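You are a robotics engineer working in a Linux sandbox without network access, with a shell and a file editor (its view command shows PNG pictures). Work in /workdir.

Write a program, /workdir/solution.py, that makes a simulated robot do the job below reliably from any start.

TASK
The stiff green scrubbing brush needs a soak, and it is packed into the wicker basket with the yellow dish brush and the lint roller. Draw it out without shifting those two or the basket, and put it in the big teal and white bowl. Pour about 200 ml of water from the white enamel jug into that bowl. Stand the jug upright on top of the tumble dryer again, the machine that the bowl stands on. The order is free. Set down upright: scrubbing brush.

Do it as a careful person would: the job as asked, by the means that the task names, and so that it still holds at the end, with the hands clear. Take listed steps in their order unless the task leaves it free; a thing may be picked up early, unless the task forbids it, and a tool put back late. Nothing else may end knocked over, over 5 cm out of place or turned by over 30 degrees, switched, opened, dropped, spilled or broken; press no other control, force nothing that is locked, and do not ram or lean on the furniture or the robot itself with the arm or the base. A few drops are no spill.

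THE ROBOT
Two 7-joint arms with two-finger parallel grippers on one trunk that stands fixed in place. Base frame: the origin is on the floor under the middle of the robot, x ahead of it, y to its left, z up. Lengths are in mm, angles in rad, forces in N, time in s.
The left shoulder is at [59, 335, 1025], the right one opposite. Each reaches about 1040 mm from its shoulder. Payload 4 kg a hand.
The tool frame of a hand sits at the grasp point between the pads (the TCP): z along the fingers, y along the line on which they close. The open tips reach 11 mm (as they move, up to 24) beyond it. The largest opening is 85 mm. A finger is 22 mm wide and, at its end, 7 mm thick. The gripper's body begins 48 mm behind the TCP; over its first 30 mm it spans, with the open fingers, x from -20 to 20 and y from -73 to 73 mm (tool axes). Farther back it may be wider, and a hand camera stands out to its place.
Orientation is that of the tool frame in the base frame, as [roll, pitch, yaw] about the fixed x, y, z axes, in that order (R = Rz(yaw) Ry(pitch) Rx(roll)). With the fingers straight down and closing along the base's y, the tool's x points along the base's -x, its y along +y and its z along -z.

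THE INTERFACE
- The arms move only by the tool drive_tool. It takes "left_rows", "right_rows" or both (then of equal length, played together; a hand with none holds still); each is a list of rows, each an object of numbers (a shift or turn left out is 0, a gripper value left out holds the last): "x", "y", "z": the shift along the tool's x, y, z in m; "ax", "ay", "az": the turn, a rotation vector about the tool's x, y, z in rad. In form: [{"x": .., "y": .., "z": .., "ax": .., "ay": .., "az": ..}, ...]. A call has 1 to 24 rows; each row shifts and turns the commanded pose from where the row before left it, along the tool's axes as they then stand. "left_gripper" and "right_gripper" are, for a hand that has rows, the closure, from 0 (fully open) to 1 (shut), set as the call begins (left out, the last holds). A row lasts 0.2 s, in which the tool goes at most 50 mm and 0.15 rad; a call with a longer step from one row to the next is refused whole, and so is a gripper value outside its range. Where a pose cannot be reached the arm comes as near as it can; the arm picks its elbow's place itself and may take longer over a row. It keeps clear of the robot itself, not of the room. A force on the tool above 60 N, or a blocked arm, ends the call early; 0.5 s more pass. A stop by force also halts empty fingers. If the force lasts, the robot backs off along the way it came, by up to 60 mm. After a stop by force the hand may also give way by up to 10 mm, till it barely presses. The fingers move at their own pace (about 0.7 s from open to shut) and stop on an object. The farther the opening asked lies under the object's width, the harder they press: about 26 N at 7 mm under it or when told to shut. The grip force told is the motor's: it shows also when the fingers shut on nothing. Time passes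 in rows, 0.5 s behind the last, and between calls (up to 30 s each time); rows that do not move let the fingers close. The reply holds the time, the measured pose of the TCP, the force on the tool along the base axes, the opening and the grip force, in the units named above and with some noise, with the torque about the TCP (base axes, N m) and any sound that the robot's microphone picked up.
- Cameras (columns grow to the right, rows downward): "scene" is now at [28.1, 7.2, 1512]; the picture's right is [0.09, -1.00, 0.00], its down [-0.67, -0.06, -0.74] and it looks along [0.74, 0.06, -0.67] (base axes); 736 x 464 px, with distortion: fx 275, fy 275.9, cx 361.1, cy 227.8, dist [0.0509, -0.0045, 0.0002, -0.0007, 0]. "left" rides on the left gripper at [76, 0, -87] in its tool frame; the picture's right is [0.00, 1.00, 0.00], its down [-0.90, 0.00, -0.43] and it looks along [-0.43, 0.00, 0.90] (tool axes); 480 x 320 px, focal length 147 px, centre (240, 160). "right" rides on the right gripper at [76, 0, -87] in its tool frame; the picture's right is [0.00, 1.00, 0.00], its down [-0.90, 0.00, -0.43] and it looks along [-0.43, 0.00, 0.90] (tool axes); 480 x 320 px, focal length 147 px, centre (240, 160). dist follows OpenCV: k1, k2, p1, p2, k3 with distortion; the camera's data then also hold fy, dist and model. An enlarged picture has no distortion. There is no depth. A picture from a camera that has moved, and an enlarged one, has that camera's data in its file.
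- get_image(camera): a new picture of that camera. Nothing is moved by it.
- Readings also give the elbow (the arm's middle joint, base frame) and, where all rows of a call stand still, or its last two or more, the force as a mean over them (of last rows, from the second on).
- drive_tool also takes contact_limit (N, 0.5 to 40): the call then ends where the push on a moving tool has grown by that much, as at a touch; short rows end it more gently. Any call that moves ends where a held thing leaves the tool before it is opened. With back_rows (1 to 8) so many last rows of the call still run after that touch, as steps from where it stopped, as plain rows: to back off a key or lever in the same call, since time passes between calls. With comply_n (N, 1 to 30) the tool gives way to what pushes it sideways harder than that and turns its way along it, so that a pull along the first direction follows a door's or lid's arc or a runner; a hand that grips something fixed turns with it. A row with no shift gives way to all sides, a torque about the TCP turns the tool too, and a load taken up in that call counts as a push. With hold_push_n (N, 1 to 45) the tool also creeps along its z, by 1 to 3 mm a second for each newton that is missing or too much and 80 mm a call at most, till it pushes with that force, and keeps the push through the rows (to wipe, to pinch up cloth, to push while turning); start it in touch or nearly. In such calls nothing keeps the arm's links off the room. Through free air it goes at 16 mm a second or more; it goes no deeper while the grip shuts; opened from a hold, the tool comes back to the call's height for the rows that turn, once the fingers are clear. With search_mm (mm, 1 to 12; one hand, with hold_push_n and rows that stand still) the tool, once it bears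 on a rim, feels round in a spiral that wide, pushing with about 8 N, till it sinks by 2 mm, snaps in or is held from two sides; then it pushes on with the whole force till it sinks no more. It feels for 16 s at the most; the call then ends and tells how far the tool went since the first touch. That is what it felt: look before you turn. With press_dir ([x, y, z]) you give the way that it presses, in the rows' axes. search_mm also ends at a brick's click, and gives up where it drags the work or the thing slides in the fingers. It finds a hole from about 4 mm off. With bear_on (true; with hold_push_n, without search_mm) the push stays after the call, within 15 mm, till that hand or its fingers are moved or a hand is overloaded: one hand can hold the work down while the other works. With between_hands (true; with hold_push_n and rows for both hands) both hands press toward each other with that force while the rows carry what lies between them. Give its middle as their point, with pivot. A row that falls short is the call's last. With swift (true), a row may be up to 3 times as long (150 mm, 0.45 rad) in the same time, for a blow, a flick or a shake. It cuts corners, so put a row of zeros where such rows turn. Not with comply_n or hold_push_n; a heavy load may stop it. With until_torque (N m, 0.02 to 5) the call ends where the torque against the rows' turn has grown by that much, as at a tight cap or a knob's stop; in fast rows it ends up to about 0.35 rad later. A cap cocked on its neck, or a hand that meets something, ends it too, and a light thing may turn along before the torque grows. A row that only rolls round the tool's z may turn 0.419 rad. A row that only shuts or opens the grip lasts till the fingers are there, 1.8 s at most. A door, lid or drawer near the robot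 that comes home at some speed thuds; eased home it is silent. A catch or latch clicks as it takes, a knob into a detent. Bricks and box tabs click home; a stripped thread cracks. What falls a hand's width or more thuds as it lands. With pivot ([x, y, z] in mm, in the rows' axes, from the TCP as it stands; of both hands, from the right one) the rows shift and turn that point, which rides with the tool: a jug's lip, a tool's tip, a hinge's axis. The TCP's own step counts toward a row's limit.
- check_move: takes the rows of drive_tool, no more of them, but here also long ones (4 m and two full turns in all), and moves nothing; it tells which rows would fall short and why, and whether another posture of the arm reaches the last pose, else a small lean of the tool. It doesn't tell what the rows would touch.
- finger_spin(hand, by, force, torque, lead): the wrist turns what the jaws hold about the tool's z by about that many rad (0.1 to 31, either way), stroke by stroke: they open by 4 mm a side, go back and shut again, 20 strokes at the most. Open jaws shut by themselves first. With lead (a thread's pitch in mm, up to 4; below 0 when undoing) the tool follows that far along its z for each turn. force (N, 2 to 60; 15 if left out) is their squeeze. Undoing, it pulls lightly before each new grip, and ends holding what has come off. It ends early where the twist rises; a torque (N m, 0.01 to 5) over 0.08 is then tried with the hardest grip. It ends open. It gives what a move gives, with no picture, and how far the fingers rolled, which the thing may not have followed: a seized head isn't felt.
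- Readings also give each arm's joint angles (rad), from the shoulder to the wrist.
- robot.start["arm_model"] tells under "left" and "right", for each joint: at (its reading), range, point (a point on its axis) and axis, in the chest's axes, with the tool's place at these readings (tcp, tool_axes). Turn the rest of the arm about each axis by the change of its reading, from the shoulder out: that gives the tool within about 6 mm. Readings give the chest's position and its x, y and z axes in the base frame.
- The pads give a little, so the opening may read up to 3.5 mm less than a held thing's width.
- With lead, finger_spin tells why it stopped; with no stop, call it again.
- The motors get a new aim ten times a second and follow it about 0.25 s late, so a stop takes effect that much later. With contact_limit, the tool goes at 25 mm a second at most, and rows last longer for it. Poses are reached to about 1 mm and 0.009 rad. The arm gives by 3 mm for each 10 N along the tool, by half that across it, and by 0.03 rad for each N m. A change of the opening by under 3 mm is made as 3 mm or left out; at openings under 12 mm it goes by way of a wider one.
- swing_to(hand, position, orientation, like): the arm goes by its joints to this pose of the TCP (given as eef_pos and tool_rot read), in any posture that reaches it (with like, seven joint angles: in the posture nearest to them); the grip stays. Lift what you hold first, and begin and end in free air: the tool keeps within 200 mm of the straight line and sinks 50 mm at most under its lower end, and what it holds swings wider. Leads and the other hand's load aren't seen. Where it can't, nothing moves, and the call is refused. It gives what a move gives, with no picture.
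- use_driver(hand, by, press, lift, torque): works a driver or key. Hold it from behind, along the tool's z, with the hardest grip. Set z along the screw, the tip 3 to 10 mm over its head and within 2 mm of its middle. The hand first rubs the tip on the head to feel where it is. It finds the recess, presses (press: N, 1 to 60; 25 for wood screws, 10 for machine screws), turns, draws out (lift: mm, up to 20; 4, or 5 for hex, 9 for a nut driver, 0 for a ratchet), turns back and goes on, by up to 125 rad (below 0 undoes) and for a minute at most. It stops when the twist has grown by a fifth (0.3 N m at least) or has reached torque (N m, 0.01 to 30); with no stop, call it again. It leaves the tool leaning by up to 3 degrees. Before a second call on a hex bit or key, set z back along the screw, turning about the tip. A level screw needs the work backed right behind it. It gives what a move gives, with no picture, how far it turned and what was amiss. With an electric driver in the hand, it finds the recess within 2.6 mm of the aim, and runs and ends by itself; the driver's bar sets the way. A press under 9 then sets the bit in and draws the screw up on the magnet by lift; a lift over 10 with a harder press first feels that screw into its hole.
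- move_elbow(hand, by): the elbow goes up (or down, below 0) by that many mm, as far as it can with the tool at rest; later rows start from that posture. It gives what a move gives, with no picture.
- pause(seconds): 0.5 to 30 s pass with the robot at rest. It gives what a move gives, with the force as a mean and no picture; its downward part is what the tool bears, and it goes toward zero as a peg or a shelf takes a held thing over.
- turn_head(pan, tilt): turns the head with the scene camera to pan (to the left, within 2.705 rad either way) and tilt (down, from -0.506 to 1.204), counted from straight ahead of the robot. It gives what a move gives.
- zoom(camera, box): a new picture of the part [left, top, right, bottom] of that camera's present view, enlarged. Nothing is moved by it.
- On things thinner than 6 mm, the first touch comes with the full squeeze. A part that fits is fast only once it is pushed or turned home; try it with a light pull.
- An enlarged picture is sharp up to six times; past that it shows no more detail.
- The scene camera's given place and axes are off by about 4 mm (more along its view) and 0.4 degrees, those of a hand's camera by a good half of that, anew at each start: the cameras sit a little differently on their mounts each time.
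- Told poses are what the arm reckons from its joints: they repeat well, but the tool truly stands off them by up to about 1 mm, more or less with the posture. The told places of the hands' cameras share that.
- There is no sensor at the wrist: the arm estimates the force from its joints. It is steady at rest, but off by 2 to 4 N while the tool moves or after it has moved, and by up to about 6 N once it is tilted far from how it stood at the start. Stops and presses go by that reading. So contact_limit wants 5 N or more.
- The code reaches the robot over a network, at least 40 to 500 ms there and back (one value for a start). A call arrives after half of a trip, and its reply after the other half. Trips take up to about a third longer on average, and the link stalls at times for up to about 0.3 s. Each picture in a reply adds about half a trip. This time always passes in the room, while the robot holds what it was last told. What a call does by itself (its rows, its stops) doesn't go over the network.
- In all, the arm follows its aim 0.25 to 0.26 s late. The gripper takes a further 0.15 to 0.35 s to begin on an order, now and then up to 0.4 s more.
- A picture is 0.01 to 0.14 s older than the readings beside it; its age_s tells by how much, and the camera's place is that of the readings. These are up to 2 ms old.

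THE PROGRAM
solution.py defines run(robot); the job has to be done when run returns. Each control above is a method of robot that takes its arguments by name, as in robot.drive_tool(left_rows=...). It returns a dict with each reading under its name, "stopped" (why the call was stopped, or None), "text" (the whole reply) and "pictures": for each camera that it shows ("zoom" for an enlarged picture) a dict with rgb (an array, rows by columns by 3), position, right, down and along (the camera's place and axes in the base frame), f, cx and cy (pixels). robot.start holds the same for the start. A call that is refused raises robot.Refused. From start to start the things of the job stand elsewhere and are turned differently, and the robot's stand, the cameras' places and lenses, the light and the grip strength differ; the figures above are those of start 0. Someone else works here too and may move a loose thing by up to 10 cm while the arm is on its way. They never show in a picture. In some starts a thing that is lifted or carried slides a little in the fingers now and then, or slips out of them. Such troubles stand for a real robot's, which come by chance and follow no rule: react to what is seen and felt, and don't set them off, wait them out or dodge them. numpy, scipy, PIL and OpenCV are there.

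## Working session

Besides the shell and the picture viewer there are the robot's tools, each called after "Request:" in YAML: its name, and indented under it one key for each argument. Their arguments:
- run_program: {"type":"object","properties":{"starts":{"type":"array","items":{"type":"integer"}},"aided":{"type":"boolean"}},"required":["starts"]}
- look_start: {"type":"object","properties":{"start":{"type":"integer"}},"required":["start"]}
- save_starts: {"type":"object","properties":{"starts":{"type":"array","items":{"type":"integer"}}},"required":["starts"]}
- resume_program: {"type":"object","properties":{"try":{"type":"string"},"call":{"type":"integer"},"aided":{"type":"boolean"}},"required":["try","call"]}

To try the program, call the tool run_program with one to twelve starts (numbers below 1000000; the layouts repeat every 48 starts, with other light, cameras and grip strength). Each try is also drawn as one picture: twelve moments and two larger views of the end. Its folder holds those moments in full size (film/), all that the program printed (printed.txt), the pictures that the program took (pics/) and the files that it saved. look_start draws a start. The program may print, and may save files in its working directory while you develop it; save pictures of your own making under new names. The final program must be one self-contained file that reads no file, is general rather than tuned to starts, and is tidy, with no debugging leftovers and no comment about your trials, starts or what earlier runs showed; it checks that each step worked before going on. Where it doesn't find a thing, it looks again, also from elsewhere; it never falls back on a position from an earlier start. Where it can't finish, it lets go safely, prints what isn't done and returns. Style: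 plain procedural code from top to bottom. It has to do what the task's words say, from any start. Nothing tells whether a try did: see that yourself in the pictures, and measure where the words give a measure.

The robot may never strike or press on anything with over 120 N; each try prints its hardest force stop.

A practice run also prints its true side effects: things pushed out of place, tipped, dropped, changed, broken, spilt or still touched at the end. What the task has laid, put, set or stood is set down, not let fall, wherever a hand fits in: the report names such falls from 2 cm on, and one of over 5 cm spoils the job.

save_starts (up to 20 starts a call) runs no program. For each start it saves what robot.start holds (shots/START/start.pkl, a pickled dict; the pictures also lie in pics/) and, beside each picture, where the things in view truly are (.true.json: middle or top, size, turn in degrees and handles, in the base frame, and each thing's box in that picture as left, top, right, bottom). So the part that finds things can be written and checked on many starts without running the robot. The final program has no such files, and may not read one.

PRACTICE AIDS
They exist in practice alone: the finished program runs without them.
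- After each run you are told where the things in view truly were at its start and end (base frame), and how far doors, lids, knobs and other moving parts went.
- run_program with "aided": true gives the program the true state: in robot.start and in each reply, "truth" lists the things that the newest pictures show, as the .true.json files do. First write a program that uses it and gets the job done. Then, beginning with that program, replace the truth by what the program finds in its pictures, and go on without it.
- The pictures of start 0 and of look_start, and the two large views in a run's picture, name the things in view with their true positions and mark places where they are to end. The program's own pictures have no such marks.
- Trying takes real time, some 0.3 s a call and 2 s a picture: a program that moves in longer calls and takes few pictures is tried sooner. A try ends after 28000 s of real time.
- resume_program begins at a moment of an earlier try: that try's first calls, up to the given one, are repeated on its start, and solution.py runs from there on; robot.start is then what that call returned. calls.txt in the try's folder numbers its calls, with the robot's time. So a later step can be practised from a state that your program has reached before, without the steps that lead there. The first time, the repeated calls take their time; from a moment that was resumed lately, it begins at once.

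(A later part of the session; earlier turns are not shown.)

Request:
run_program:
  starts: [0,1,2,4,5,6,11,13]
  aided: true

```text
start 0: the program ran to its end; ended at 229 s after 106 calls; force stops 0; side effects: none; picture: runs/014_start0/film.png
truly, at the start (base frame, mm): scrubbing brush middle [797.0, 143.0, 900.0], turned 0.0 degrees; teal mixing bowl middle [617.0, -179.0, 898.0], turned -67.0 degrees; enamel watering jug middle [879.0, -235.0, 925.0], turned 66.0 degrees; tumble dryer top top [795.0, -20.0, 850.0], turned -90.0 degrees; dish brush middle [800.0, 203.0, 878.0], turned 0.0 degrees; lint roller middle [800.0, 79.0, 884.0], turned 0.0 degrees; washing machine program dial middle [516.0, 625.0, 776.0], turned to 0.0 degrees (shut 0.0, open 315.0); orange hand towel middle [719.0, 618.0, 853.0], its own corners [[565.0, 833.0, 853.0], [567.0, 429.0, 854.0], [860.0, 414.0, 859.0], [860.0, 817.0, 857.0]], 100% lying open
truly, at the end (base frame, mm): scrubbing brush middle [617.0, -179.0, 924.0], turned -43.0 degrees; teal mixing bowl middle [617.0, -179.0, 898.0], turned -67.0 degrees; enamel watering jug middle [871.0, -260.0, 925.0], turned -88.0 degrees; tumble dryer top top [795.0, -20.0, 850.0], turned -90.0 degrees; dish brush middle [800.0, 203.0, 878.0], turned 0.0 degrees; lint roller middle [800.0, 79.0, 884.0], turned 0.0 degrees; washing machine power button middle [524.0, 470.0, 760.0], slid to -0.0 (shut 0.0, open 2.0); washing machine program dial middle [516.0, 625.0, 776.0], turned to 0.0 degrees (shut 0.0, open 315.0); washing machine start button middle [524.0, 365.0, 760.0], slid to -0.0 (shut 0.0, open 2.0); orange hand towel middle [719.0, 618.0, 853.0], its own corners [[565.0, 833.0, 853.0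], [567.0, 429.0, 854.0], [860.0, 414.0, 859.0], [860.0, 817.0, 857.0]], 100% lying open
truly, parts that move: washing machine program dial turns from 0 (shut) to 315 (open) degrees: 0 at the start, 0 to 0 on the way, 0 at the end; washing machine power button slides from 0 (shut) to 2 (open) mm: -0 at the start, -0 to -0 on the way, -0 at the end; washing machine start button slides from 0 (shut) to 2 (open) mm: -0 at the start, -0 to -0 on the way, -0 at the end; tumble dryer start button slides from 0 (shut) to 2 (open) mm: -0 at the start, -0 to -0 on the way, -0 at the end; tumble dryer water tank slides from 0 (shut) to 200 (open) mm: 0 at the start, 0 to 0 on the way, 0 at the end; tumble dryer program dial turns from 0 (shut) to 315 (open) degrees: 0 at the start, 0 to 0 on the way, 0 at the end
About 216 ml are poured, and the jug stands on the dryer.
The scrubbing brush stands in the bowl.

start 1: the program ran to its end; ended at 276 s after 143 calls; force stops 0; side effects: watering jug tipped; spilled 364 ml or g; something was spilt; picture: runs/014_start1/film.png
truly, at the start (base frame, mm): scrubbing brush middle [731.0, 180.0, 900.0], turned 0.0 degrees; teal mixing bowl middle [649.0, -113.0, 898.0], turned -11.0 degrees; enamel watering jug middle [975.0, -121.0, 925.0], turned -60.0 degrees; dish brush middle [734.0, 240.0, 878.0], turned 0.0 degrees; lint roller middle [734.0, 116.0, 884.0], turned 0.0 degrees; tumble dryer start button middle [504.0, -175.0, 760.0], slid to -0.0 (shut 0.0, open 2.0); tumble dryer power button middle [504.0, -70.0, 760.0], slid to -0.0 (shut 0.0, open 2.0)
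truly, at the end (base frame, mm): scrubbing brush middle [648.0, -114.0, 923.0], turned -38.0 degrees; teal mixing bowl middle [648.0, -113.0, 898.0], turned -11.0 degrees; enamel watering jug middle [970.0, -199.0, 912.0], turned -21.0 degrees; tumble dryer top top [795.0, 80.0, 850.0], turned -90.0 degrees; dish brush middle [734.0, 240.0, 878.0], turned 0.0 degrees; lint roller middle [734.0, 116.0, 884.0], turned 0.0 degrees; washing machine start button middle [524.0, 465.0, 760.0], slid to -0.0 (shut 0.0, open 2.0); washing machine power button middle [524.0, 570.0, 760.0], slid to -0.0 (shut 0.0, open 2.0); tumble dryer water tank middle [578.0, 268.0, 768.0], slid to 0.0 (shut 0.0, open 200.0); washing machine program dial middle [516.0, 725.0, 776.0], turned to 0.0 degrees (shut 0.0, open 315.0); chest freezer lid middle [708.0, -680.0, 822.0], turned to -0.0 degrees (shut 0.0, open 80.0); orange hand towel middle [719.0, 718.0, 853.0], its own corners [[565.0, 933.0, 853.0], [567.0, 529.0, 854.0], [860.0, 514.0, 859.0], [859.0, 917.0, 857.0]], 100% lying open
truly, parts that move: tumble dryer start button slides from 0 (shut) to 2 (open) mm: -0 at the start, -0 to -0 on the way, -0 at the end; tumble dryer power button slides from 0 (shut) to 2 (open) mm: -0 at the start, -0 to -0 on the way, -0 at the end; washing machine start button slides from 0 (shut) to 2 (open) mm: -0 at the start, -0 to -0 on the way, -0 at the end; washing machine power button slides from 0 (shut) to 2 (open) mm: -0 at the start, -0 to -0 on the way, -0 at the end; washing machine program dial turns from 0 (shut) to 315 (open) degrees: 0 at the start, 0 to 0 on the way, 0 at the end; tumble dryer water tank slides from 0 (shut) to 200 (open) mm: 0 at the start, 0 to 0 on the way,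 0 at the end; chest freezer lid turns from 0 (shut) to 80 (open) degrees: -0 at the start, -0 to -0 on the way, -0 at the end; tumble dryer program dial turns from 0 (shut) to 315 (open) degrees: 0 at the start, 0 to 0 on the way, 0 at the end
Starting over with the jug: the right hand did not get through: stopped in row 9 (right hand): the arm was blocked; the commanded pose is now the measured one.
Starting over with the jug: the right hand did not get through: stopped in row 9 (right hand): the arm was blocked; the commanded pose is now the measured one.
Starting over with the jug: the right hand did not get through: the arm fell short of its aim.
Not done: the pouring, since no upright jug is to be seen.
The scrubbing brush stands in the bowl.

start 2: the program ran to its end; ended at 248 s after 107 calls; force stops 0; side effects: none; picture: runs/014_start2/film.png
truly, at the start (base frame, mm): scrubbing brush middle [747.0, 188.0, 900.0], turned 0.0 degrees; teal mixing bowl middle [641.0, -111.0, 898.0], turned -175.0 degrees; enamel watering jug middle [873.0, -176.0, 925.0], turned 125.0 degrees; tumble dryer top top [745.0, 30.0, 850.0], turned -90.0 degrees; dish brush middle [750.0, 248.0, 878.0], turned 0.0 degrees; lint roller middle [750.0, 124.0, 884.0], turned 0.0 degrees; tumble dryer water tank middle [528.0, 218.0, 768.0], slid to 0.0 (shut 0.0, open 200.0); tumble dryer program dial middle [446.0, 35.0, 776.0], turned to 0.0 degrees (shut 0.0, open 315.0); wicker basket middle [750.0, 188.0, 915.0], turned 0.0 degrees
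truly, at the end (base frame, mm): scrubbing brush middle [642.0, -109.0, 923.0], turned -37.0 degrees; teal mixing bowl middle [641.0, -111.0, 898.0], turned -175.0 degrees; enamel watering jug middle [875.0, -207.0, 925.0], turned -95.0 degrees; tumble dryer top top [745.0, 30.0, 850.0], turned -90.0 degrees; dish brush middle [750.0, 248.0, 878.0], turned 0.0 degrees; lint roller middle [750.0, 124.0, 884.0], turned 0.0 degrees; washing machine power button middle [474.0, 520.0, 760.0], slid to -0.0 (shut 0.0, open 2.0); washing machine start button middle [474.0, 415.0, 760.0], slid to -0.0 (shut 0.0, open 2.0); orange hand towel middle [669.0, 668.0, 853.0], its own corners [[515.0, 883.0, 853.0], [517.0, 479.0, 854.0], [810.0, 464.0, 859.0], [810.0, 867.0, 857.0]], 100% lying open; washing machine program dial middle [466.0, 675.0, 776.0], turned to 0.0 degrees (shut 0.0, open 315.0); chest freezer lid middle [658.0, -730.0, 822.0], turned to -0.0 degrees (shut 0.0, open 80.0); tumble dryer start button middle [454.0, -225.0, 760.0], slid to -0.0 (shut 0.0, open 2.0)
truly, parts that move: tumble dryer water tank slides from 0 (shut) to 200 (open) mm: 0 at the start, 0 to 0 on the way, 0 at the end; tumble dryer program dial turns from 0 (shut) to 315 (open) degrees: 0 at the start, 0 to 0 on the way, 0 at the end; washing machine power button slides from 0 (shut) to 2 (open) mm: -0 at the start, -0 to -0 on the way, -0 at the end; washing machine start button slides from 0 (shut) to 2 (open) mm: -0 at the start, -0 to -0 on the way, -0 at the end; washing machine program dial turns from 0 (shut) to 315 (open) degrees: 0 at the start, 0 to 0 on the way, 0 at the end; chest freezer lid turns from 0 (shut) to 80 (open) degrees: -0 at the start, -0 to -0 on the way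, -0 at the end; tumble dryer start button slides from 0 (shut) to 2 (open) mm: -0 at the start, -0 to -0 on the way, -0 at the end; tumble dryer power button slides from 0 (shut) to 2 (open) mm: -0 at the start, -0 to -0 on the way, -0 at the end
About 224 ml are poured, and the jug stands on the dryer.
The scrubbing brush stands in the bowl.

start 4: the program ran to its end; ended at 474 s after 165 calls; force stops 0; side effects: none; picture: runs/014_start4/film.png
truly, at the start (base frame, mm): scrubbing brush middle [721.0, 180.0, 900.0], turned 0.0 degrees; teal mixing bowl middle [594.0, -90.0, 898.0], turned -90.0 degrees; enamel watering jug middle [866.0, -114.0, 925.0], turned 61.0 degrees; tumble dryer top top [795.0, 80.0, 850.0], turned -90.0 degrees; dish brush middle [724.0, 240.0, 878.0], turned 0.0 degrees; lint roller middle [724.0, 116.0, 884.0], turned 0.0 degrees; tumble dryer start button middle [504.0, -175.0, 760.0], slid to -0.0 (shut 0.0, open 2.0)
truly, at the end (base frame, mm): scrubbing brush middle [596.0, -90.0, 924.0], turned -39.0 degrees; teal mixing bowl middle [594.0, -90.0, 898.0], turned -90.0 degrees; enamel watering jug middle [861.0, -133.0, 925.0], turned -101.0 degrees; tumble dryer top top [795.0, 80.0, 850.0], turned -90.0 degrees; dish brush middle [724.0, 240.0, 878.0], turned 0.0 degrees; lint roller middle [724.0, 116.0, 884.0], turned 0.0 degrees; washing machine start button middle [524.0, 465.0, 760.0], slid to -0.0 (shut 0.0, open 2.0); washing machine power button middle [524.0, 570.0, 760.0], slid to -0.0 (shut 0.0, open 2.0); washing machine program dial middle [516.0, 725.0, 776.0], turned to 0.0 degrees (shut 0.0, open 315.0); tumble dryer water tank middle [578.0, 268.0, 768.0], slid to 0.0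 (shut 0.0, open 200.0); chest freezer lid middle [708.0, -680.0, 822.0], turned to -0.0 degrees (shut 0.0, open 80.0); orange hand towel middle [719.0, 718.0, 853.0], its own corners [[565.0, 933.0, 853.0], [567.0, 529.0, 854.0], [860.0, 514.0, 859.0], [860.0, 917.0, 857.0]], 100% lying open
truly, parts that move: tumble dryer start button slides from 0 (shut) to 2 (open) mm: -0 at the start, -0 to -0 on the way, -0 at the end; washing machine start button slides from 0 (shut) to 2 (open) mm: -0 at the start, -0 to -0 on the way, -0 at the end; washing machine program dial turns from 0 (shut) to 315 (open) degrees: 0 at the start, 0 to 0 on the way, 0 at the end; tumble dryer water tank slides from 0 (shut) to 200 (open) mm: 0 at the start, 0 to 0 on the way, 0 at the end; washing machine power button slides from 0 (shut) to 2 (open) mm: -0 at the start, -0 to -0 on the way, -0 at the end; chest freezer lid turns from 0 (shut) to 80 (open) degrees: -0 at the start, -0 to -0 on the way, -0 at the end; tumble dryer power button slides from 0 (shut) to 2 (open) mm: -0 at the start, -0 to -0 on the way, -0 at the end; tumble dryer program dial turns from 0 (shut) to 315 (open) degrees: 0 at the start, 0 to 0 on the way, 0 at the end
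About 208 ml are poured, and the jug stands on the dryer.
The scrubbing brush stands in the bowl.

start 5: the program ran to its end; ended at 251 s after 117 calls; force stops 0; side effects: none; picture: runs/014_start5/film.png
truly, at the start (base frame, mm): scrubbing brush middle [765.0, 180.0, 900.0], turned 0.0 degrees; teal mixing bowl middle [601.0, -73.0, 898.0], turned -88.0 degrees; enamel watering jug middle [837.0, -73.0, 925.0], turned 97.0 degrees; tumble dryer top top [795.0, 80.0, 850.0], turned -90.0 degrees; dish brush middle [768.0, 240.0, 878.0], turned 0.0 degrees; lint roller middle [768.0, 116.0, 884.0], turned 0.0 degrees; tumble dryer program dial middle [496.0, 85.0, 776.0], turned to 0.0 degrees (shut 0.0, open 315.0); tumble dryer water tank middle [578.0, 268.0, 768.0], slid to 0.0 (shut 0.0, open 200.0); wicker basket middle [768.0, 180.0, 915.0], turned 0.0 degrees
truly, at the end (base frame, mm): scrubbing brush middle [601.0, -73.0, 924.0], turned -37.0 degrees; teal mixing bowl middle [601.0, -73.0, 898.0], turned -88.0 degrees; enamel watering jug middle [842.0, -100.0, 925.0], turned -66.0 degrees; tumble dryer top top [795.0, 80.0, 850.0], turned -90.0 degrees; dish brush middle [768.0, 240.0, 878.0], turned 0.0 degrees; lint roller middle [768.0, 116.0, 884.0], turned 0.0 degrees; washing machine start button middle [524.0, 465.0, 760.0], slid to -0.0 (shut 0.0, open 2.0); washing machine power button middle [524.0, 570.0, 760.0], slid to -0.0 (shut 0.0, open 2.0); washing machine program dial middle [516.0, 725.0, 776.0], turned to 0.0 degrees (shut 0.0, open 315.0); tumble dryer water tank middle [578.0, 268.0, 768.0], slid to 0.0 (shut 0.0, open 200.0); chest freezer lid middle [708.0, -680.0, 822.0], turned to -0.0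 degrees (shut 0.0, open 80.0); orange hand towel middle [719.0, 718.0, 853.0], its own corners [[565.0, 933.0, 853.0], [567.0, 529.0, 854.0], [860.0, 514.0, 859.0], [860.0, 917.0, 857.0]], 100% lying open
truly, parts that move: tumble dryer program dial turns from 0 (shut) to 315 (open) degrees: 0 at the start, 0 to 0 on the way, 0 at the end; tumble dryer water tank slides from 0 (shut) to 200 (open) mm: 0 at the start, 0 to 0 on the way, 0 at the end; washing machine start button slides from 0 (shut) to 2 (open) mm: -0 at the start, -0 to -0 on the way, -0 at the end; washing machine power button slides from 0 (shut) to 2 (open) mm: -0 at the start, -0 to -0 on the way, -0 at the end; washing machine program dial turns from 0 (shut) to 315 (open) degrees: 0 at the start, 0 to 0 on the way, 0 at the end; chest freezer lid turns from 0 (shut) to 80 (open) degrees: -0 at the start, -0 to -0 on the way, -0 at the end; tumble dryer power button slides from 0 (shut) to 2 (open) mm: -0 at the start, -0 to -0 on the way, -0 at the end; tumble dryer start button slides from 0 (shut) to 2 (open) mm: -0 at the start, -0 to -0 on the way, -0 at the end
About 197 ml are poured, and the jug stands on the dryer.
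The scrubbing brush stands in the bowl.

start 6: the program ran to its end; ended at 302 s after 137 calls; force stops 0; side effects: none; picture: runs/014_start6/film.png
truly, at the start (base frame, mm): scrubbing brush middle [697.0, 235.0, 900.0], turned 0.0 degrees; teal mixing bowl middle [536.0, -160.0, 898.0], turned -27.0 degrees; enamel watering jug middle [915.0, -82.0, 925.0], turned 30.0 degrees; tumble dryer top top [695.0, 30.0, 850.0], turned -90.0 degrees; dish brush middle [700.0, 295.0, 878.0], turned 0.0 degrees; lint roller middle [700.0, 171.0, 884.0], turned 0.0 degrees; washing machine program dial middle [416.0, 675.0, 776.0], turned to 0.0 degrees (shut 0.0, open 315.0); orange hand towel middle [619.0, 668.0, 853.0], its own corners [[465.0, 883.0, 853.0], [467.0, 479.0, 854.0], [760.0, 464.0, 859.0], [760.0, 867.0, 857.0]], 100% lying open; tumble dryer start button middle [404.0, -225.0, 760.0], slid to -0.0 (shut 0.0, open 2.0); tumble dryer power button middle [404.0, -120.0, 760.0], slid to -0.0 (shut 0.0, open 2.0)
truly, at the end (base frame, mm): scrubbing brush middle [535.0, -160.0, 924.0], turned -46.0 degrees; teal mixing bowl middle [536.0, -160.0, 898.0], turned -27.0 degrees; enamel watering jug middle [908.0, -110.0, 925.0], turned -86.0 degrees; tumble dryer top top [695.0, 30.0, 850.0], turned -90.0 degrees; dish brush middle [700.0, 295.0, 878.0], turned 0.0 degrees; lint roller middle [700.0, 171.0, 884.0], turned 0.0 degrees; orange hand towel middle [619.0, 668.0, 853.0], its own corners [[465.0, 883.0, 853.0], [467.0, 479.0, 854.0], [760.0, 464.0, 859.0], [760.0, 867.0, 857.0]], 100% lying open; washing machine power button middle [424.0, 520.0, 760.0], slid to -0.0 (shut 0.0, open 2.0); washing machine start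 button middle [424.0, 415.0, 760.0], slid to -0.0 (shut 0.0, open 2.0); washing machine program dial middle [416.0, 675.0, 776.0], turned to 0.0 degrees (shut 0.0, open 315.0); wicker basket middle [700.0, 235.0, 915.0], turned 0.0 degrees; chest freezer lid middle [608.0, -730.0, 822.0], turned to -0.0 degrees (shut 0.0, open 80.0); tumble dryer water tank middle [478.0, 218.0, 768.0], slid to 0.0 (shut 0.0, open 200.0)
truly, parts that move: washing machine program dial turns from 0 (shut) to 315 (open) degrees: 0 at the start, 0 to 0 on the way, 0 at the end; tumble dryer start button slides from 0 (shut) to 2 (open) mm: -0 at the start, -0 to -0 on the way, -0 at the end; tumble dryer power button slides from 0 (shut) to 2 (open) mm: -0 at the start, -0 to -0 on the way, -0 at the end; tumble dryer water tank slides from 0 (shut) to 200 (open) mm: 0 at the start, 0 to 0 on the way, 0 at the end; chest freezer lid turns from 0 (shut) to 80 (open) degrees: -0 at the start, -0 to -0 on the way, -0 at the end; washing machine power button slides from 0 (shut) to 2 (open) mm: -0 at the start, -0 to -0 on the way, -0 at the end; washing machine start button slides from 0 (shut) to 2 (open) mm: -0 at the start, -0 to -0 on the way, -0 at the end; tumble dryer program dial turns from 0 (shut) to 315 (open) degrees: 0 at the start, 0 to 0 on the way, 0 at the end
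About 200 ml are poured, and the jug stands on the dryer.
Starting over with the brush: the left hand did not get through: stopped in row 8 (left hand): the held thing left the tool; the commanded pose is now the measured one.
The scrubbing brush stands in the bowl.

start 11: the program ran to its end; ended at 256 s after 104 calls; force stops 0; side effects: none; picture: runs/014_start11/film.png
truly, at the start (base frame, mm): scrubbing brush middle [697.0, 276.0, 900.0], turned 0.0 degrees; teal mixing bowl middle [615.0, -65.0, 898.0], turned -80.0 degrees; enamel watering jug middle [881.0, -28.0, 925.0], turned 67.0 degrees; tumble dryer top top [695.0, 80.0, 850.0], turned -90.0 degrees; dish brush middle [700.0, 336.0, 878.0], turned 0.0 degrees; lint roller middle [700.0, 212.0, 884.0], turned 0.0 degrees; tumble dryer power button middle [404.0, -70.0, 760.0], slid to -0.0 (shut 0.0, open 2.0); tumble dryer start button middle [404.0, -175.0, 760.0], slid to -0.0 (shut 0.0, open 2.0)
truly, at the end (base frame, mm): scrubbing brush middle [614.0, -65.0, 923.0], turned -36.0 degrees; teal mixing bowl middle [615.0, -65.0, 898.0], turned -80.0 degrees; enamel watering jug middle [881.0, -55.0, 925.0], turned -79.0 degrees; tumble dryer top top [695.0, 80.0, 850.0], turned -90.0 degrees; dish brush middle [700.0, 336.0, 878.0], turned 0.0 degrees; lint roller middle [700.0, 212.0, 884.0], turned 0.0 degrees; washing machine start button middle [424.0, 465.0, 760.0], slid to -0.0 (shut 0.0, open 2.0); washing machine power button middle [424.0, 570.0, 760.0], slid to -0.0 (shut 0.0, open 2.0); wicker basket middle [700.0, 276.0, 915.0], turned 0.0 degrees; chest freezer lid middle [608.0, -680.0, 822.0], turned to -0.0 degrees (shut 0.0, open 80.0);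 orange hand towel middle [619.0, 718.0, 853.0], its own corners [[465.0, 933.0, 853.0], [467.0, 529.0, 854.0], [760.0, 514.0, 859.0], [760.0, 917.0, 857.0]], 100% lying open; tumble dryer water tank middle [478.0, 268.0, 768.0], slid to 0.0 (shut 0.0, open 200.0); green wash cloth middle [702.0, -702.0, 853.0], its own corners [[554.0, -551.0, 853.0], [549.0, -832.0, 855.0], [835.0, -845.0, 853.0], [839.0, -563.0, 856.0]], 100% lying open; washing machine program dial middle [416.0, 725.0, 776.0], turned to 0.0 degrees (shut 0.0, open 315.0)
truly, parts that move: tumble dryer power button slides from 0 (shut) to 2 (open) mm: -0 at the start, -0 to -0 on the way, -0 at the end; tumble dryer start button slides from 0 (shut) to 2 (open) mm: -0 at the start, -0 to -0 on the way, -0 at the end; washing machine start button slides from 0 (shut) to 2 (open) mm: -0 at the start, -0 to -0 on the way, -0 at the end; washing machine power button slides from 0 (shut) to 2 (open) mm: -0 at the start, -0 to -0 on the way, -0 at the end; tumble dryer water tank slides from 0 (shut) to 200 (open) mm: 0 at the start, 0 to 0 on the way, 0 at the end; washing machine program dial turns from 0 (shut) to 315 (open) degrees: 0 at the start, 0 to 0 on the way, 0 at the end; chest freezer lid turns from 0 (shut) to 80 (open) degrees: -0 at the start, -0 to -0 on the way, -0 at the end; tumble dryer program dial turns from 0 (shut) to 315 (open) degrees: 0 at the start, 0 to 0 on the way, 0 at the end
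About 198 ml are poured, and the jug stands on the dryer.
The scrubbing brush stands in the bowl.

start 13: the program ran to its end; ended at 308 s after 151 calls; force stops 0; side effects: watering jug tipped; spilled 447 ml or g; watering jug was dropped, not set down; something was spilt; picture: runs/014_start13/film.png
truly, at the start (base frame, mm): scrubbing brush middle [747.0, 136.0, 900.0], turned 0.0 degrees; teal mixing bowl middle [571.0, -188.0, 898.0], turned 73.0 degrees; enamel watering jug middle [961.0, -123.0, 925.0], turned 91.0 degrees; tumble dryer top top [745.0, -20.0, 850.0], turned -90.0 degrees; dish brush middle [750.0, 196.0, 878.0], turned 0.0 degrees; lint roller middle [750.0, 72.0, 884.0], turned 0.0 degrees; tumble dryer start button middle [454.0, -275.0, 760.0], slid to -0.0 (shut 0.0, open 2.0); tumble dryer power button middle [454.0, -170.0, 760.0], slid to -0.0 (shut 0.0, open 2.0); washing machine program dial middle [466.0, 625.0, 776.0], turned to 0.0 degrees (shut 0.0, open 315.0); washing machine power button middle [474.0, 470.0, 760.0], slid to -0.0 (shut 0.0, open 2.0); tumble dryer program dial middle [446.0, -15.0, 776.0], turned to 0.0 degrees (shut 0.0, open 315.0); washing machine start button middle [474.0, 365.0, 760.0], slid to -0.0 (shut 0.0, open 2.0); orange hand towel middle [669.0, 618.0, 853.0], its own corners [[515.0, 833.0, 853.0], [517.0, 429.0, 854.0], [810.0, 414.0, 859.0], [809.0, 817.0, 857.0]], 100% lying open
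truly, at the end (base frame, mm): scrubbing brush middle [571.0, -188.0, 923.0], turned -46.0 degrees; teal mixing bowl middle [570.0, -188.0, 898.0], turned 73.0 degrees; enamel watering jug middle [876.0, -91.0, 891.0], turned 124.0 degrees; tumble dryer top top [745.0, -20.0, 850.0], turned -90.0 degrees; dish brush middle [750.0, 196.0, 878.0], turned 0.0 degrees; lint roller middle [750.0, 72.0, 884.0], turned 0.0 degrees; orange hand towel middle [669.0, 618.0, 853.0], its own corners [[515.0, 833.0, 853.0], [517.0, 429.0, 854.0], [810.0, 414.0, 859.0], [809.0, 817.0, 857.0]], 100% lying open; washing machine power button middle [474.0, 470.0, 760.0], slid to -0.0 (shut 0.0, open 2.0); washing machine program dial middle [466.0, 625.0, 776.0], turned to 0.0 degrees (shut 0.0, open 315.0); washing machine start button middle [474.0, 365.0, 760.0], slid to -0.0 (shut 0.0, open 2.0); tumble dryer start button middle [454.0, -275.0, 760.0], slid to -0.0 (shut 0.0, open 2.0)
truly, parts that move: tumble dryer start button slides from 0 (shut) to 2 (open) mm: -0 at the start, -0 to -0 on the way, -0 at the end; tumble dryer power button slides from 0 (shut) to 2 (open) mm: -0 at the start, -0 to -0 on the way, -0 at the end; washing machine program dial turns from 0 (shut) to 315 (open) degrees: 0 at the start, 0 to 0 on the way, 0 at the end; washing machine power button slides from 0 (shut) to 2 (open) mm: -0 at the start, -0 to -0 on the way, -0 at the end; tumble dryer program dial turns from 0 (shut) to 315 (open) degrees: 0 at the start, 0 to 0 on the way, 0 at the end; washing machine start button slides from 0 (shut) to 2 (open) mm: -0 at the start, -0 to -0 on the way, -0 at the end; tumble dryer water tank slides from 0 (shut) to 200 (open) mm: 0 at the start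, 0 to 0 on the way, 0 at the end
Starting over with the jug: the right hand did not get through: stopped in row 5 (right hand): the arm was blocked; the commanded pose is now the measured one.
Starting over with the jug: the right hand did not get through: stopped in row 9 (right hand): the arm was blocked; the commanded pose is now the measured one.
Starting over with the jug: the right hand did not get through: the arm fell short of its aim.
Not done: the pouring, since no upright jug is to be seen.
The scrubbing brush stands in the bowl.
```

```bash
cd /workdir; python tools/rep.py '014*' | cut -c1-260; lgq(){ grep -v ' shot ' runs/$1/log.txt | sed -e 's/\.0\b//g; s/\. / /g; s/\.\]/]/g; s/,//g; s/  */ /g'; }; lgq 014_start1 | sed -n '20,52p' | cut -c1-150
```

```text
014_start0 | W 454/48 455/49 451/48 237/38 | pool 208/68 | turns -160/78 -110/78 | jug n10 s91.3 e7 | held n7 s127 e1 | brush n5 s0.87 e2 | bowl n5 s0.7 e4 | slip [ 1.5 -2.3 -4.3] [-1.9 -0.9 -1.7] | cam lr
014_start1 | W 415/47 409/46 407/50 407/51 410/48 | pool 11/14 | turns -24/23 39/41 | jug n23 s41.4 e325 | brush n8 s0.68 e5 | bowl n4 s0.7 e6 | cam lr
        77.7    carry_jug r [ 968. -167.  985.] err 24.3 0.025 F [  stops so far: 1
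        77.7    ! stops so far: 1  stopped in row 9 (right hand): the arm was blocked; the commanded pose is now the measured one
        79.6    leave_handle r [ 967. -168.  985.] err 0.0 0.000 F  stops so far: 1
        81.8    leave_handle r [ 923. -173. 1017.] err 0.3 0.004 F  stops so far: 1
        83.2    leave_handle r [ 922. -172. 1087.] err 1.2 0.004 F  stops so far: 1
        85.0    hover r [ 882. -131. 1089.] err 0.9 0.011 F [0.5,   stops so far: 1
        87.6    hover r [ 882. -132. 1089.] err 0.0 0.000 F [-0.1,  stops so far: 1
        92.3    retire r [ 469. -479. 1129.] err 1.6 0.005 F [0.8,  stops so far: 1
        97.2    get_ready r [ 470. -480. 1130.] err 0.6 0.003 F [-  stops so far: 1
       100.9    ready_grip r [ 882. -133. 1090.] err 1.1 0.006 F [  stops so far: 1
       103.1    take_handle r [ 882. -133. 1090.] err 0.0 0.000 F   stops so far: 1
       106.1    take_handle r [ 880. -199.  977.] err 0.6 0.003 F   stops so far: 1
       108.7    take_handle r [ 902. -202.  966.] err 0.6 0.005 F   stops so far: 1
       111.3    take_handle r [ 929. -204.  955.] err 0.6 0.005 F   stops so far: 1
       113.9    take_handle r [ 929. -203.  954.] err 0.0 0.000 F   stops so far: 1
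       117.9    carry_jug r [ 945. -133. 1011.] err 23.1 0.030 F [  stops so far: 1
       120.7    carry_jug r [ 935. -176.  989.] err 19.5 0.029 F [  stops so far: 2
       120.7    ! stops so far: 2  stopped in row 9 (right hand): the arm was blocked; the commanded pose is now the measured one
       122.7    leave_handle r [ 934. -176.  988.] err 0.0 0.000 F  stops so far: 2
       124.9    leave_handle r [ 885. -166. 1014.] err 1.2 0.004 F  stops so far: 2
       126.2    leave_handle r [ 887. -166. 1082.] err 1.5 0.003 F  stops so far: 2
       128.4    hover r [ 869. -142. 1089.] err 1.1 0.009 F [0.1,   stops so far: 2
       130.8    hover r [ 869. -143. 1089.] err 0.0 0.000 F [-0.8,  stops so far: 2
       134.0    turn_jug r [ 869. -143. 1089.] err 0.0 0.000 F [-0  stops so far: 2
       136.2    turn_jug r [ 921. -174. 1045.] err 0.7 0.003 F [-0  stops so far: 2
       139.1    turn_jug r [ 920. -174. 1008.] err 1.0 0.004 F [-0  stops so far: 2
       141.2    turn_jug r [ 920. -174. 1010.] err 0.0 0.000 F [-0  stops so far: 2
       145.0    turn_jug r [ 954. -174. 1010.] err 0.9 0.009 F [-1  stops so far: 2
       147.1    turn_jug r [ 954. -174. 1009.] err 0.0 0.000 F [0.  stops so far: 2
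       148.9    turn_jug r [ 954. -173. 1044.] err 1.2 0.002 F [1.  stops so far: 2
       150.9    hover r [ 853. -150. 1089.] err 1.0 0.005 F [1.0,   stops so far: 2
       153.0    hover r [ 853. -150. 1089.] err 0.0 0.000 F [-0.2,  stops so far: 2
       157.6    retire r [ 470. -481. 1128.] err 2.5 0.003 F [0.6,  stops so far: 2
       159.8    get_ready r [ 470. -480. 1130.] err 0.5 0.003 F [-  stops so far: 2
       163.7    ready_grip r [ 853. -149. 1089.] err 0.5 0.005 F [  stops so far: 2
       166.0    take_handle r [ 853. -149. 1090.] err 0.0 0.000 F   stops so far: 2
       168.2    take_handle r [ 894. -225.  985.] err 1.3 0.003 F   stops so far: 2
       170.8    take_handle r [ 915. -221.  972.] err 0.4 0.005 F   stops so far: 2
       173.6    take_handle r [ 939. -216.  955.] err 1.1 0.009 F   stops so far: 2
       176.2    take_handle r [ 939. -215.  955.] err 0.0 0.000 F   stops so far: 2
       180.2    carry_jug r [ 932. -142. 1017.] err 18.1 0.027 F [  stops so far: 2
       182.7    carry_jug r [ 935. -187. 1020.] err 10.9 0.013 F [  stops so far: 2
       184.7    leave_handle r [ 935. -187. 1026.] err 0.0 0.000 F  stops so far: 2
       186.8    leave_handle r [ 889. -191. 1056.] err 0.6 0.000 F  stops so far: 2
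       188.2    leave_handle r [ 889. -190. 1125.] err 0.7 0.004 F  stops so far: 2
       190.0    hover r [ 851. -149. 1090.] err 1.5 0.002 F [-0.5,  stops so far: 2
       192.8    hover r [ 851. -150. 1089.] err 0.0 0.000 F [-0.6,  stops so far: 2
       194.7    hover r [ 853. -115. 1119.] err 0.4 0.002 F [-0.4,  stops so far: 2
       197.1    hover r [ 786.  -46. 1119.] err 0.6 0.003 F [0.4,   stops so far: 2
       199.5    hover r [ 782. -196. 1120.] err 0.9 0.004 F [-0.9,  stops so far: 2
       201.9    hover r [ 675. -133. 1119.] err 0.5 0.002 F [0.2,   stops so far: 2
       205.1    hover r [ 906.  -65. 1120.] err 1.2 0.006 F [-1.3,  stops so far: 2
       210.2    retire r [ 470. -480. 1130.] err 0.4 0.008 F [-0.8  stops so far: 2
       213.1    hover l [ 674.  192. 1075.] err 1.0 0.005 F [0.9,   stops so far: 2
       216.2    retire l [ 470.  481. 1129.] err 1.6 0.004 F [0.4,  stops so far: 2
       218.4    get_ready l [ 469.  480. 1130.] err 0.7 0.005 F [-  stops so far: 2
       220.4    take_brush l [ 470.  480. 1130.] err 0.0 0.000 F [  stops so far: 2
       224.0    take_brush l [ 727.  179. 1026.] err 2.8 0.005 F [  stops so far: 2
       226.9    take_brush l [729. 180. 979.] err 0.5 0.005 F [-0.  stops so far: 2
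       228.7    soak_brush l [729. 180. 980.] err 0.0 0.000 F [-0.  stops so far: 2
       230.7    soak_brush l [ 729.  180. 1060.] err 0.4 0.003 F [  stops so far: 2
       232.6    hover l [ 673.  193. 1075.] err 1.0 0.001 F [1.3,   stops so far: 2
       234.6    hover l [ 673.  193. 1075.] err 0.0 0.000 F [1.2,   stops so far: 2
       236.7    take_brush l [ 673.  193. 1075.] err 0.0 0.000 F [  stops so far: 2
       238.5    take_brush l [ 662.  185. 1029.] err 1.1 0.004 F [  stops so far: 2
       241.3    take_brush l [662. 185. 979.] err 0.5 0.005 F [1.5  stops so far: 2
       243.9    take_brush l [662. 185. 939.] err 0.4 0.002 F [0.6  stops so far: 2
       245.2    take_brush l [661. 185. 939.] err 0.3 0.005 F [1.0  stops so far: 2
       247.4    take_brush l [661. 185. 939.] err 0.0 0.000 F [0.7  stops so far: 2
       250.6    move_brush l [ 660.  184. 1088.] err 1.2 0.002 F [  stops so far: 2
       254.2    move_brush l [ 639. -111. 1086.] err 1.5 0.010 F [  stops so far: 2
       255.7    move_brush l [ 645. -110. 1088.] err 0.4 0.005 F [  stops so far: 2
       257.2    move_brush l [ 645. -110. 1039.] err 1.2 0.006 F [  stops so far: 2
       259.1    move_brush l [ 645. -111.  987.] err 1.0 0.008 F [  stops so far: 2
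       262.4    ! stops so far: 2  stopped in row 13 (left hand): the force on the tool changed by as much as was asked; the commanded pose now lies on the row's line, as fa
       263.8    ! stops so far: 2  stopped in row 4 (left hand): the force on the tool changed by as much as was asked; the commanded pose now lies on the row's line, as far
       266.0    soak_brush l [ 645. -112.  964.] err 0.0 0.000 F [  stops so far: 2
       268.0    soak_brush l [ 645. -111. 1060.] err 0.7 0.003 F [  stops so far: 2
       269.5    hover l [ 600.  -75. 1074.] err 0.6 0.007 F [1.5,   stops so far: 2
       271.7    hover l [ 600.  -75. 1074.] err 0.0 0.000 F [1.1,   stops so far: 2
       276.2    retire l [ 469.  480. 1132.] err 1.8 0.007 F [2.3,  stops so far: 2
014_start2 | W 460/48 463/48 465/49 236/25 | pool 232/48 | turns 145/83 66/64 | jug n10 s84.2 e2 | held n7 s115 e6 | brush n5 s0.85 e1 | bowl n5 s0.71 e5 | slip [ 1.9 5.5 -0.5] [-0.4 -0.5 3.8] | cam lr
014_start4 | W 575/50 574/50 572/50 578/50 576/47 573/49 572/49 367/42 | pool 203/73 | turns -147/64 102/83 -164/60 77/78 179/83 96/83 | jug n18 s69 e27 | held n7 s127 e2 | brush n5 s0.89 e3 | bowl n5 s0.67 e7 | slip [ 2.4 12.1 -10.3] [-14.4 -2.6 -0.6] | cam l
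014_start5 | W 435/46 437/46 438/46 438/44 238/33 | pool 203/73 | turns -179/50 -130/55 -74/55 | jug n12 s93.5 e18 | held n7 s145 e1 | brush n5 s0.9 e2 | bowl n5 s0.66 e9 | slip [ 1.8 5.3 -2. ] [ 0.6 -0.6 4. ] | cam lr
014_start6 | W 462/50 462/48 460/47 459/48 261/36 | pool 204/76 | turns 245/83 161/83 81/83 | jug n12 s79.5 e2 | held n7 s146 e1 | brush n9 s0.9 e3 | bowl n5 s0.71 e4 | slip [ 1.8 9.2 -8.4] [-8.3 -1.4 1.3] | cam lr
       251.7    move_brush l [ 693.  234. 1031.] err 57.5 0.000 F   stopped in row 8 (left hand): the held thing left the tool; the commanded pose is now the measured one
014_start11 | W 425/47 424/49 425/47 227/19 | pool 201/70 | turns -148/69 -80/73 | jug n10 s92.7 e14 | held n7 s120 e2 | brush n5 s0.86 e2 | bowl n5 s0.68 e3 | slip [ 2.6 4.6 -2. ] [ 0.5 -0.8 4.6] | cam lr
014_start13 | W 440/41 443/44 442/43 443/41 438/56 442/41 439/55 | pool 13/20 | turns 181/55 125/55 71/55 39/37 | jug n27 s41.3 e324 | brush n5 s0.76 e1 | bowl n4 s0.62 e7 | cam lr
       135.0    carry_jug r [ 940. -184.  988.] err 21.9 0.033 F [  stops so far: 1
       135.0    ! stops so far: 1  stopped in row 5 (right hand): the arm was blocked; the commanded pose is now the measured one
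       137.0    leave_handle r [ 939. -184.  990.] err 0.0 0.000 F  stops so far: 1
       139.3    leave_handle r [ 896. -171. 1021.] err 0.7 0.002 F  stops so far: 1
       140.7    leave_handle r [ 896. -170. 1088.] err 3.3 0.004 F  stops so far: 1
       142.9    hover r [ 875. -151. 1091.] err 1.2 0.006 F [0.2,   stops so far: 1
       145.3    hover r [ 875. -151. 1091.] err 0.0 0.000 F [0.1,   stops so far: 1
       148.8    turn_jug r [ 875. -151. 1091.] err 0.0 0.000 F [0.  stops so far: 1
       150.8    turn_jug r [ 930. -190. 1044.] err 0.5 0.006 F [-0  stops so far: 1
       153.8    turn_jug r [ 930. -191. 1009.] err 0.5 0.003 F [-0  stops so far: 1
       156.1    turn_jug r [ 930. -191. 1010.] err 0.0 0.000 F [-1  stops so far: 1
       159.3    turn_jug r [ 960. -189. 1011.] err 2.1 0.006 F [-1  stops so far: 1
       161.5    turn_jug r [ 960. -188. 1009.] err 0.0 0.000 F [-0  stops so far: 1
       163.3    turn_jug r [ 960. -188. 1044.] err 0.4 0.002 F [-0  stops so far: 1
       165.9    hover r [ 856. -163. 1090.] err 0.8 0.005 F [-0.6,  stops so far: 1
       168.4    hover r [ 856. -163. 1090.] err 0.0 0.000 F [-0.6,  stops so far: 1
       170.4    ready_grip r [ 856. -163. 1090.] err 0.0 0.000 F [  stops so far: 1
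       172.7    take_handle r [ 856. -163. 1090.] err 0.0 0.000 F   stops so far: 1
       174.7    take_handle r [ 886. -234.  985.] err 0.5 0.008 F   stops so far: 1
       177.4    take_handle r [ 908. -231.  971.] err 0.8 0.007 F   stops so far: 1
       180.2    take_handle r [ 932. -229.  956.] err 0.7 0.004 F   stops so far: 1
       183.0    take_handle r [ 932. -229.  955.] err 0.0 0.000 F   stops so far: 1
       187.1    carry_jug r [ 934. -156. 1009.] err 26.4 0.036 F [  stops so far: 1
       190.0    carry_jug r [ 931. -201.  986.] err 23.7 0.031 F [  stops so far: 2
       190.0    ! stops so far: 2  stopped in row 9 (right hand): the arm was blocked; the commanded pose is now the measured one
       192.0    leave_handle r [ 931. -201.  986.] err 0.0 0.000 F  stops so far: 2
       194.2    leave_handle r [ 886. -200. 1019.] err 1.9 0.006 F  stops so far: 2
       195.8    leave_handle r [ 886. -197. 1086.] err 2.0 0.003 F  stops so far: 2
       197.8    hover r [ 856. -163. 1089.] err 0.4 0.010 F [-1.3,  stops so far: 2
       200.2    hover r [ 855. -163. 1090.] err 0.0 0.000 F [-0.6,  stops so far: 2
       202.3    ready_grip r [ 855. -163. 1089.] err 0.4 0.000 F [  stops so far: 2
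       204.8    take_handle r [ 855. -163. 1089.] err 0.0 0.000 F   stops so far: 2
       207.3    take_handle r [ 844. -232.  985.] err 0.5 0.003 F   stops so far: 2
       210.2    take_handle r [ 865. -235.  971.] err 0.4 0.004 F   stops so far: 2
       213.1    take_handle r [ 889. -241.  956.] err 0.8 0.007 F   stops so far: 2
       216.2    take_handle r [ 890. -240.  956.] err 0.0 0.000 F   stops so far: 2
       220.2    carry_jug r [ 912. -171. 1010.] err 25.8 0.031 F [  stops so far: 2
       222.7    carry_jug r [ 898. -213. 1027.] err 18.0 0.018 F [  stops so far: 2
       225.3    leave_handle r [ 899. -212. 1033.] err 0.0 0.000 F  stops so far: 2
       227.6    leave_handle r [ 855. -196. 1063.] err 0.7 0.000 F  stops so far: 2
       229.0    leave_handle r [ 855. -197. 1133.] err 0.3 0.001 F  stops so far: 2
       231.2    hover r [ 838. -180. 1090.] err 0.9 0.007 F [0.3,   stops so far: 2
       233.7    hover r [ 838. -180. 1090.] err 0.0 0.000 F [0.3,   stops so far: 2
       235.8    hover r [ 773. -193. 1119.] err 1.2 0.008 F [0.1,   stops so far: 2
       238.1    hover r [ 706. -124. 1121.] err 1.4 0.004 F [-0.9,  stops so far: 2
       241.4    hover r [ 703. -271. 1118.] err 1.0 0.008 F [0.0,   stops so far: 2
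       243.8    hover r [ 594. -209. 1118.] err 1.3 0.007 F [-0.3,  stops so far: 2
       247.5    hover r [ 805. -151. 1119.] err 0.7 0.007 F [-0.7,  stops so far: 2
       252.4    retire r [ 469. -479. 1127.] err 3.0 0.005 F [-0.1  stops so far: 2
       256.0    hover l [ 693.  146. 1074.] err 0.7 0.003 F [-1.3,  stops so far: 2
       259.7    retire l [ 469.  481. 1131.] err 1.2 0.003 F [-1.0  stops so far: 2
       262.0    get_ready l [ 470.  480. 1130.] err 0.3 0.003 F [-  stops so far: 2
       264.3    take_brush l [ 470.  480. 1130.] err 0.0 0.000 F [  stops so far: 2
       268.3    take_brush l [ 741.  135. 1030.] err 1.1 0.005 F [  stops so far: 2
       271.4    take_brush l [743. 137. 979.] err 1.0 0.004 F [-1.  stops so far: 2
       274.1    take_brush l [742. 137. 939.] err 0.5 0.007 F [-1.  stops so far: 2
       275.6    take_brush l [742. 137. 939.] err 0.6 0.008 F [-1.  stops so far: 2
       277.8    take_brush l [742. 137. 940.] err 0.0 0.000 F [-1.  stops so far: 2
       280.8    move_brush l [ 742.  136. 1089.] err 0.5 0.002 F [  stops so far: 2
       285.0    move_brush l [ 561. -191. 1086.] err 1.5 0.003 F [  stops so far: 2
       286.5    move_brush l [ 568. -183. 1088.] err 0.8 0.004 F [  stops so far: 2
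       288.1    move_brush l [ 566. -184. 1038.] err 0.5 0.005 F [  stops so far: 2
       290.3    move_brush l [ 567. -184.  988.] err 0.1 0.010 F [  stops so far: 2
       293.5    ! stops so far: 2  stopped in row 12 (left hand): the force on the tool changed by as much as was asked; the commanded pose now lies on the row's line, as fa
       295.1    ! stops so far: 2  stopped in row 5 (left hand): the force on the tool changed by as much as was asked; the commanded pose now lies on the row's line, as far
       297.2    soak_brush l [ 566. -183.  964.] err 0.0 0.000 F [  stops so far: 2
       299.2    soak_brush l [ 566. -184. 1061.] err 1.6 0.002 F [  stops so far: 2
       300.8    hover l [ 527. -142. 1074.] err 0.7 0.009 F [-0.5,  stops so far: 2
       303.0    hover l [ 527. -142. 1074.] err 0.0 0.000 F [-0.6,  stops so far: 2
       308.0    retire l [ 472.  480. 1129.] err 2.1 0.008 F [-1.3  stops so far: 2
 46.3 turn_jug r [ 981 -154 1009] err 0 0.000 F [-1 2 3.9] w 6.5 35.8 q [-0.1 1.2 -0.9 0.6 0.6 0.5 0.3]
 48.7 turn_jug r [ 963 -157 1009] err 0.7 0.007 F [1.7 2.2 2.7] w 6.5 35.9 q [ 0.2 1 -0.2 0.8 0.8 0.4 -0.7]
 50.6 turn_jug r [ 964 -157 1010] err 0 0.000 F [0.5 3.3 2] w 25.8 0 q [ 0.2 1 -0.2 0.8 0.8 0.4 -0.7]
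 52.5 turn_jug r [ 963 -157 1045] err 0.5 0.000 F [0 1.7 0.4] w 25.8 0.1 q [ 0.1 1 -0.3 0.8 0.8 0.5 -0.6]
 54.5 hover r [ 882 -130 1089] err 1.1 0.008 F [0.1 1.1 2.3] w 25.8 0.2 q [ 0.1 1 -0.6 0.5 0.6 1.1 -0.1]
 56.6 hover r [ 883 -130 1089] err 0 0.000 F [0.1 1.3 1.9] w 84.7 0.1 q [ 0.1 1 -0.6 0.5 0.6 1.1 -0.1]
 56.6 seen jug [ 969 -124 925] y-82 t0 sup 147.21 TRUE [970 -123 925] y-81 t0 
 56.6 water 409 support 46
 56.6 wall 1077
 58.5 ready_grip r [ 883 -130 1089] err 0.1 0.000 F [0.2 1.1 2] w 84.7 0 q [ 0.1 1 -0.6 0.5 0.6 1.1 -0.1]
 61 take_handle r [ 883 -130 1089] err 0 0.000 F [-0.3 2.2 1.4] w 25.5 0 q [ 0.1 1 -0.6 0.5 0.6 1.1 -0.1]
 63 take_handle r [ 928 -207 985] err 0.5 0.004 F [-0.2 2 2.4] w 25.5 0 q [-0.1 1 -0.5 1.1 0.7 0.2 -0.3]
 63 seen jug [ 969 -125 925] y-81 t0 sup 128.29 TRUE [970 -123 925] y-81 t0 
 65.5 take_handle r [ 948 -202 971] err 1.1 0.004 F [-1.4 1.8 2.5] w 25.5 0.1 q [-0.1 1 -0.5 1 0.7 0.2 -0.3]
 65.5 seen jug [ 970 -125 925] y-79 t0 sup 131.41 TRUE [970 -123 925] y-81 t0 
 68.2 take_handle r [ 972 -195 956] err 0.6 0.005 F [-0.2 1.4 3] w 25.5 0.1 q [-0.1 1.1 -0.5 0.8 0.7 0.3 -0.2]
 68.2 seen jug [ 970 -125 925] y-78 t0 sup 106.30 TRUE [970 -123 925] y-81 t0 
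 70.8 take_handle r [ 972 -194 956] err 0 0.000 F [0.3 3.2 2.7] w 8.7 35.8 q [-0.1 1.1 -0.6 0.8 0.7 0.3 -0.2]
 74.8 carry_jug r [ 963 -122 1009] err 26.3 0.029 F [-0.5 1.3 -3.4] w 8.7 36.1 q [ 0.3 1.1 -0.2 0.6 0.9 0.6 -0.3]
 77.7 carry_jug r [ 968 -167 985] err 24.3 0.025 F [0.2 1.8 -3.6] w 8.7 35.3 q [ 0.1 1.1 -0.3 0.8 0.7 0.4 -0.2]
 77.7 ! stops so far: 1
 77.7 ! stopped in row 9 (right hand): the arm was blocked; the commanded pose is now the measured one
 79.6 leave_handle r [ 967 -168 985] err 0 0.000 F [-0.7 -0.8 4.1] w 22 0.1 q [ 0.1 1.1 -0.3 0.8 0.7 0.4 -0.2]
 79.6 ! stops so far: 1
 81.8 leave_handle r [ 923 -173 1017] err 0.3 0.004 F [0.4 -0.4 1.6] w 22 0 q [ 0.1 0.9 -0.3 1 0.8 0.4 -0.3]
 81.8 ! stops so far: 1
 83.2 leave_handle r [ 922 -172 1087] err 1.2 0.004 F [-0.1 1.8 0] w 22 0.1 q [ 0.1 0.9 -0.4 0.9 0.7 0.5 -0.2]
 83.2 ! stops so far: 1
 85 hover r [ 882 -131 1089] err 0.9 0.011 F [0.5 0.8 2] w 22 0.1 q [ 0.1 1 -0.5 0.5 0.5 1.1 -0.1]
 85 ! stops so far: 1
 87.6 hover r [ 882 -132 1089] err 0 0.000 F [-0.1 2.5 1.2] w 85.1 0 q [ 0.1 1 -0.5 0.5 0.5 1.1 -0.1]
 87.6 ! stops so far: 1
 87.6 seen jug [ 951 -136 925] y-102 t0 sup 150.13 TRUE [952 -136 925] y-101 t0 
```

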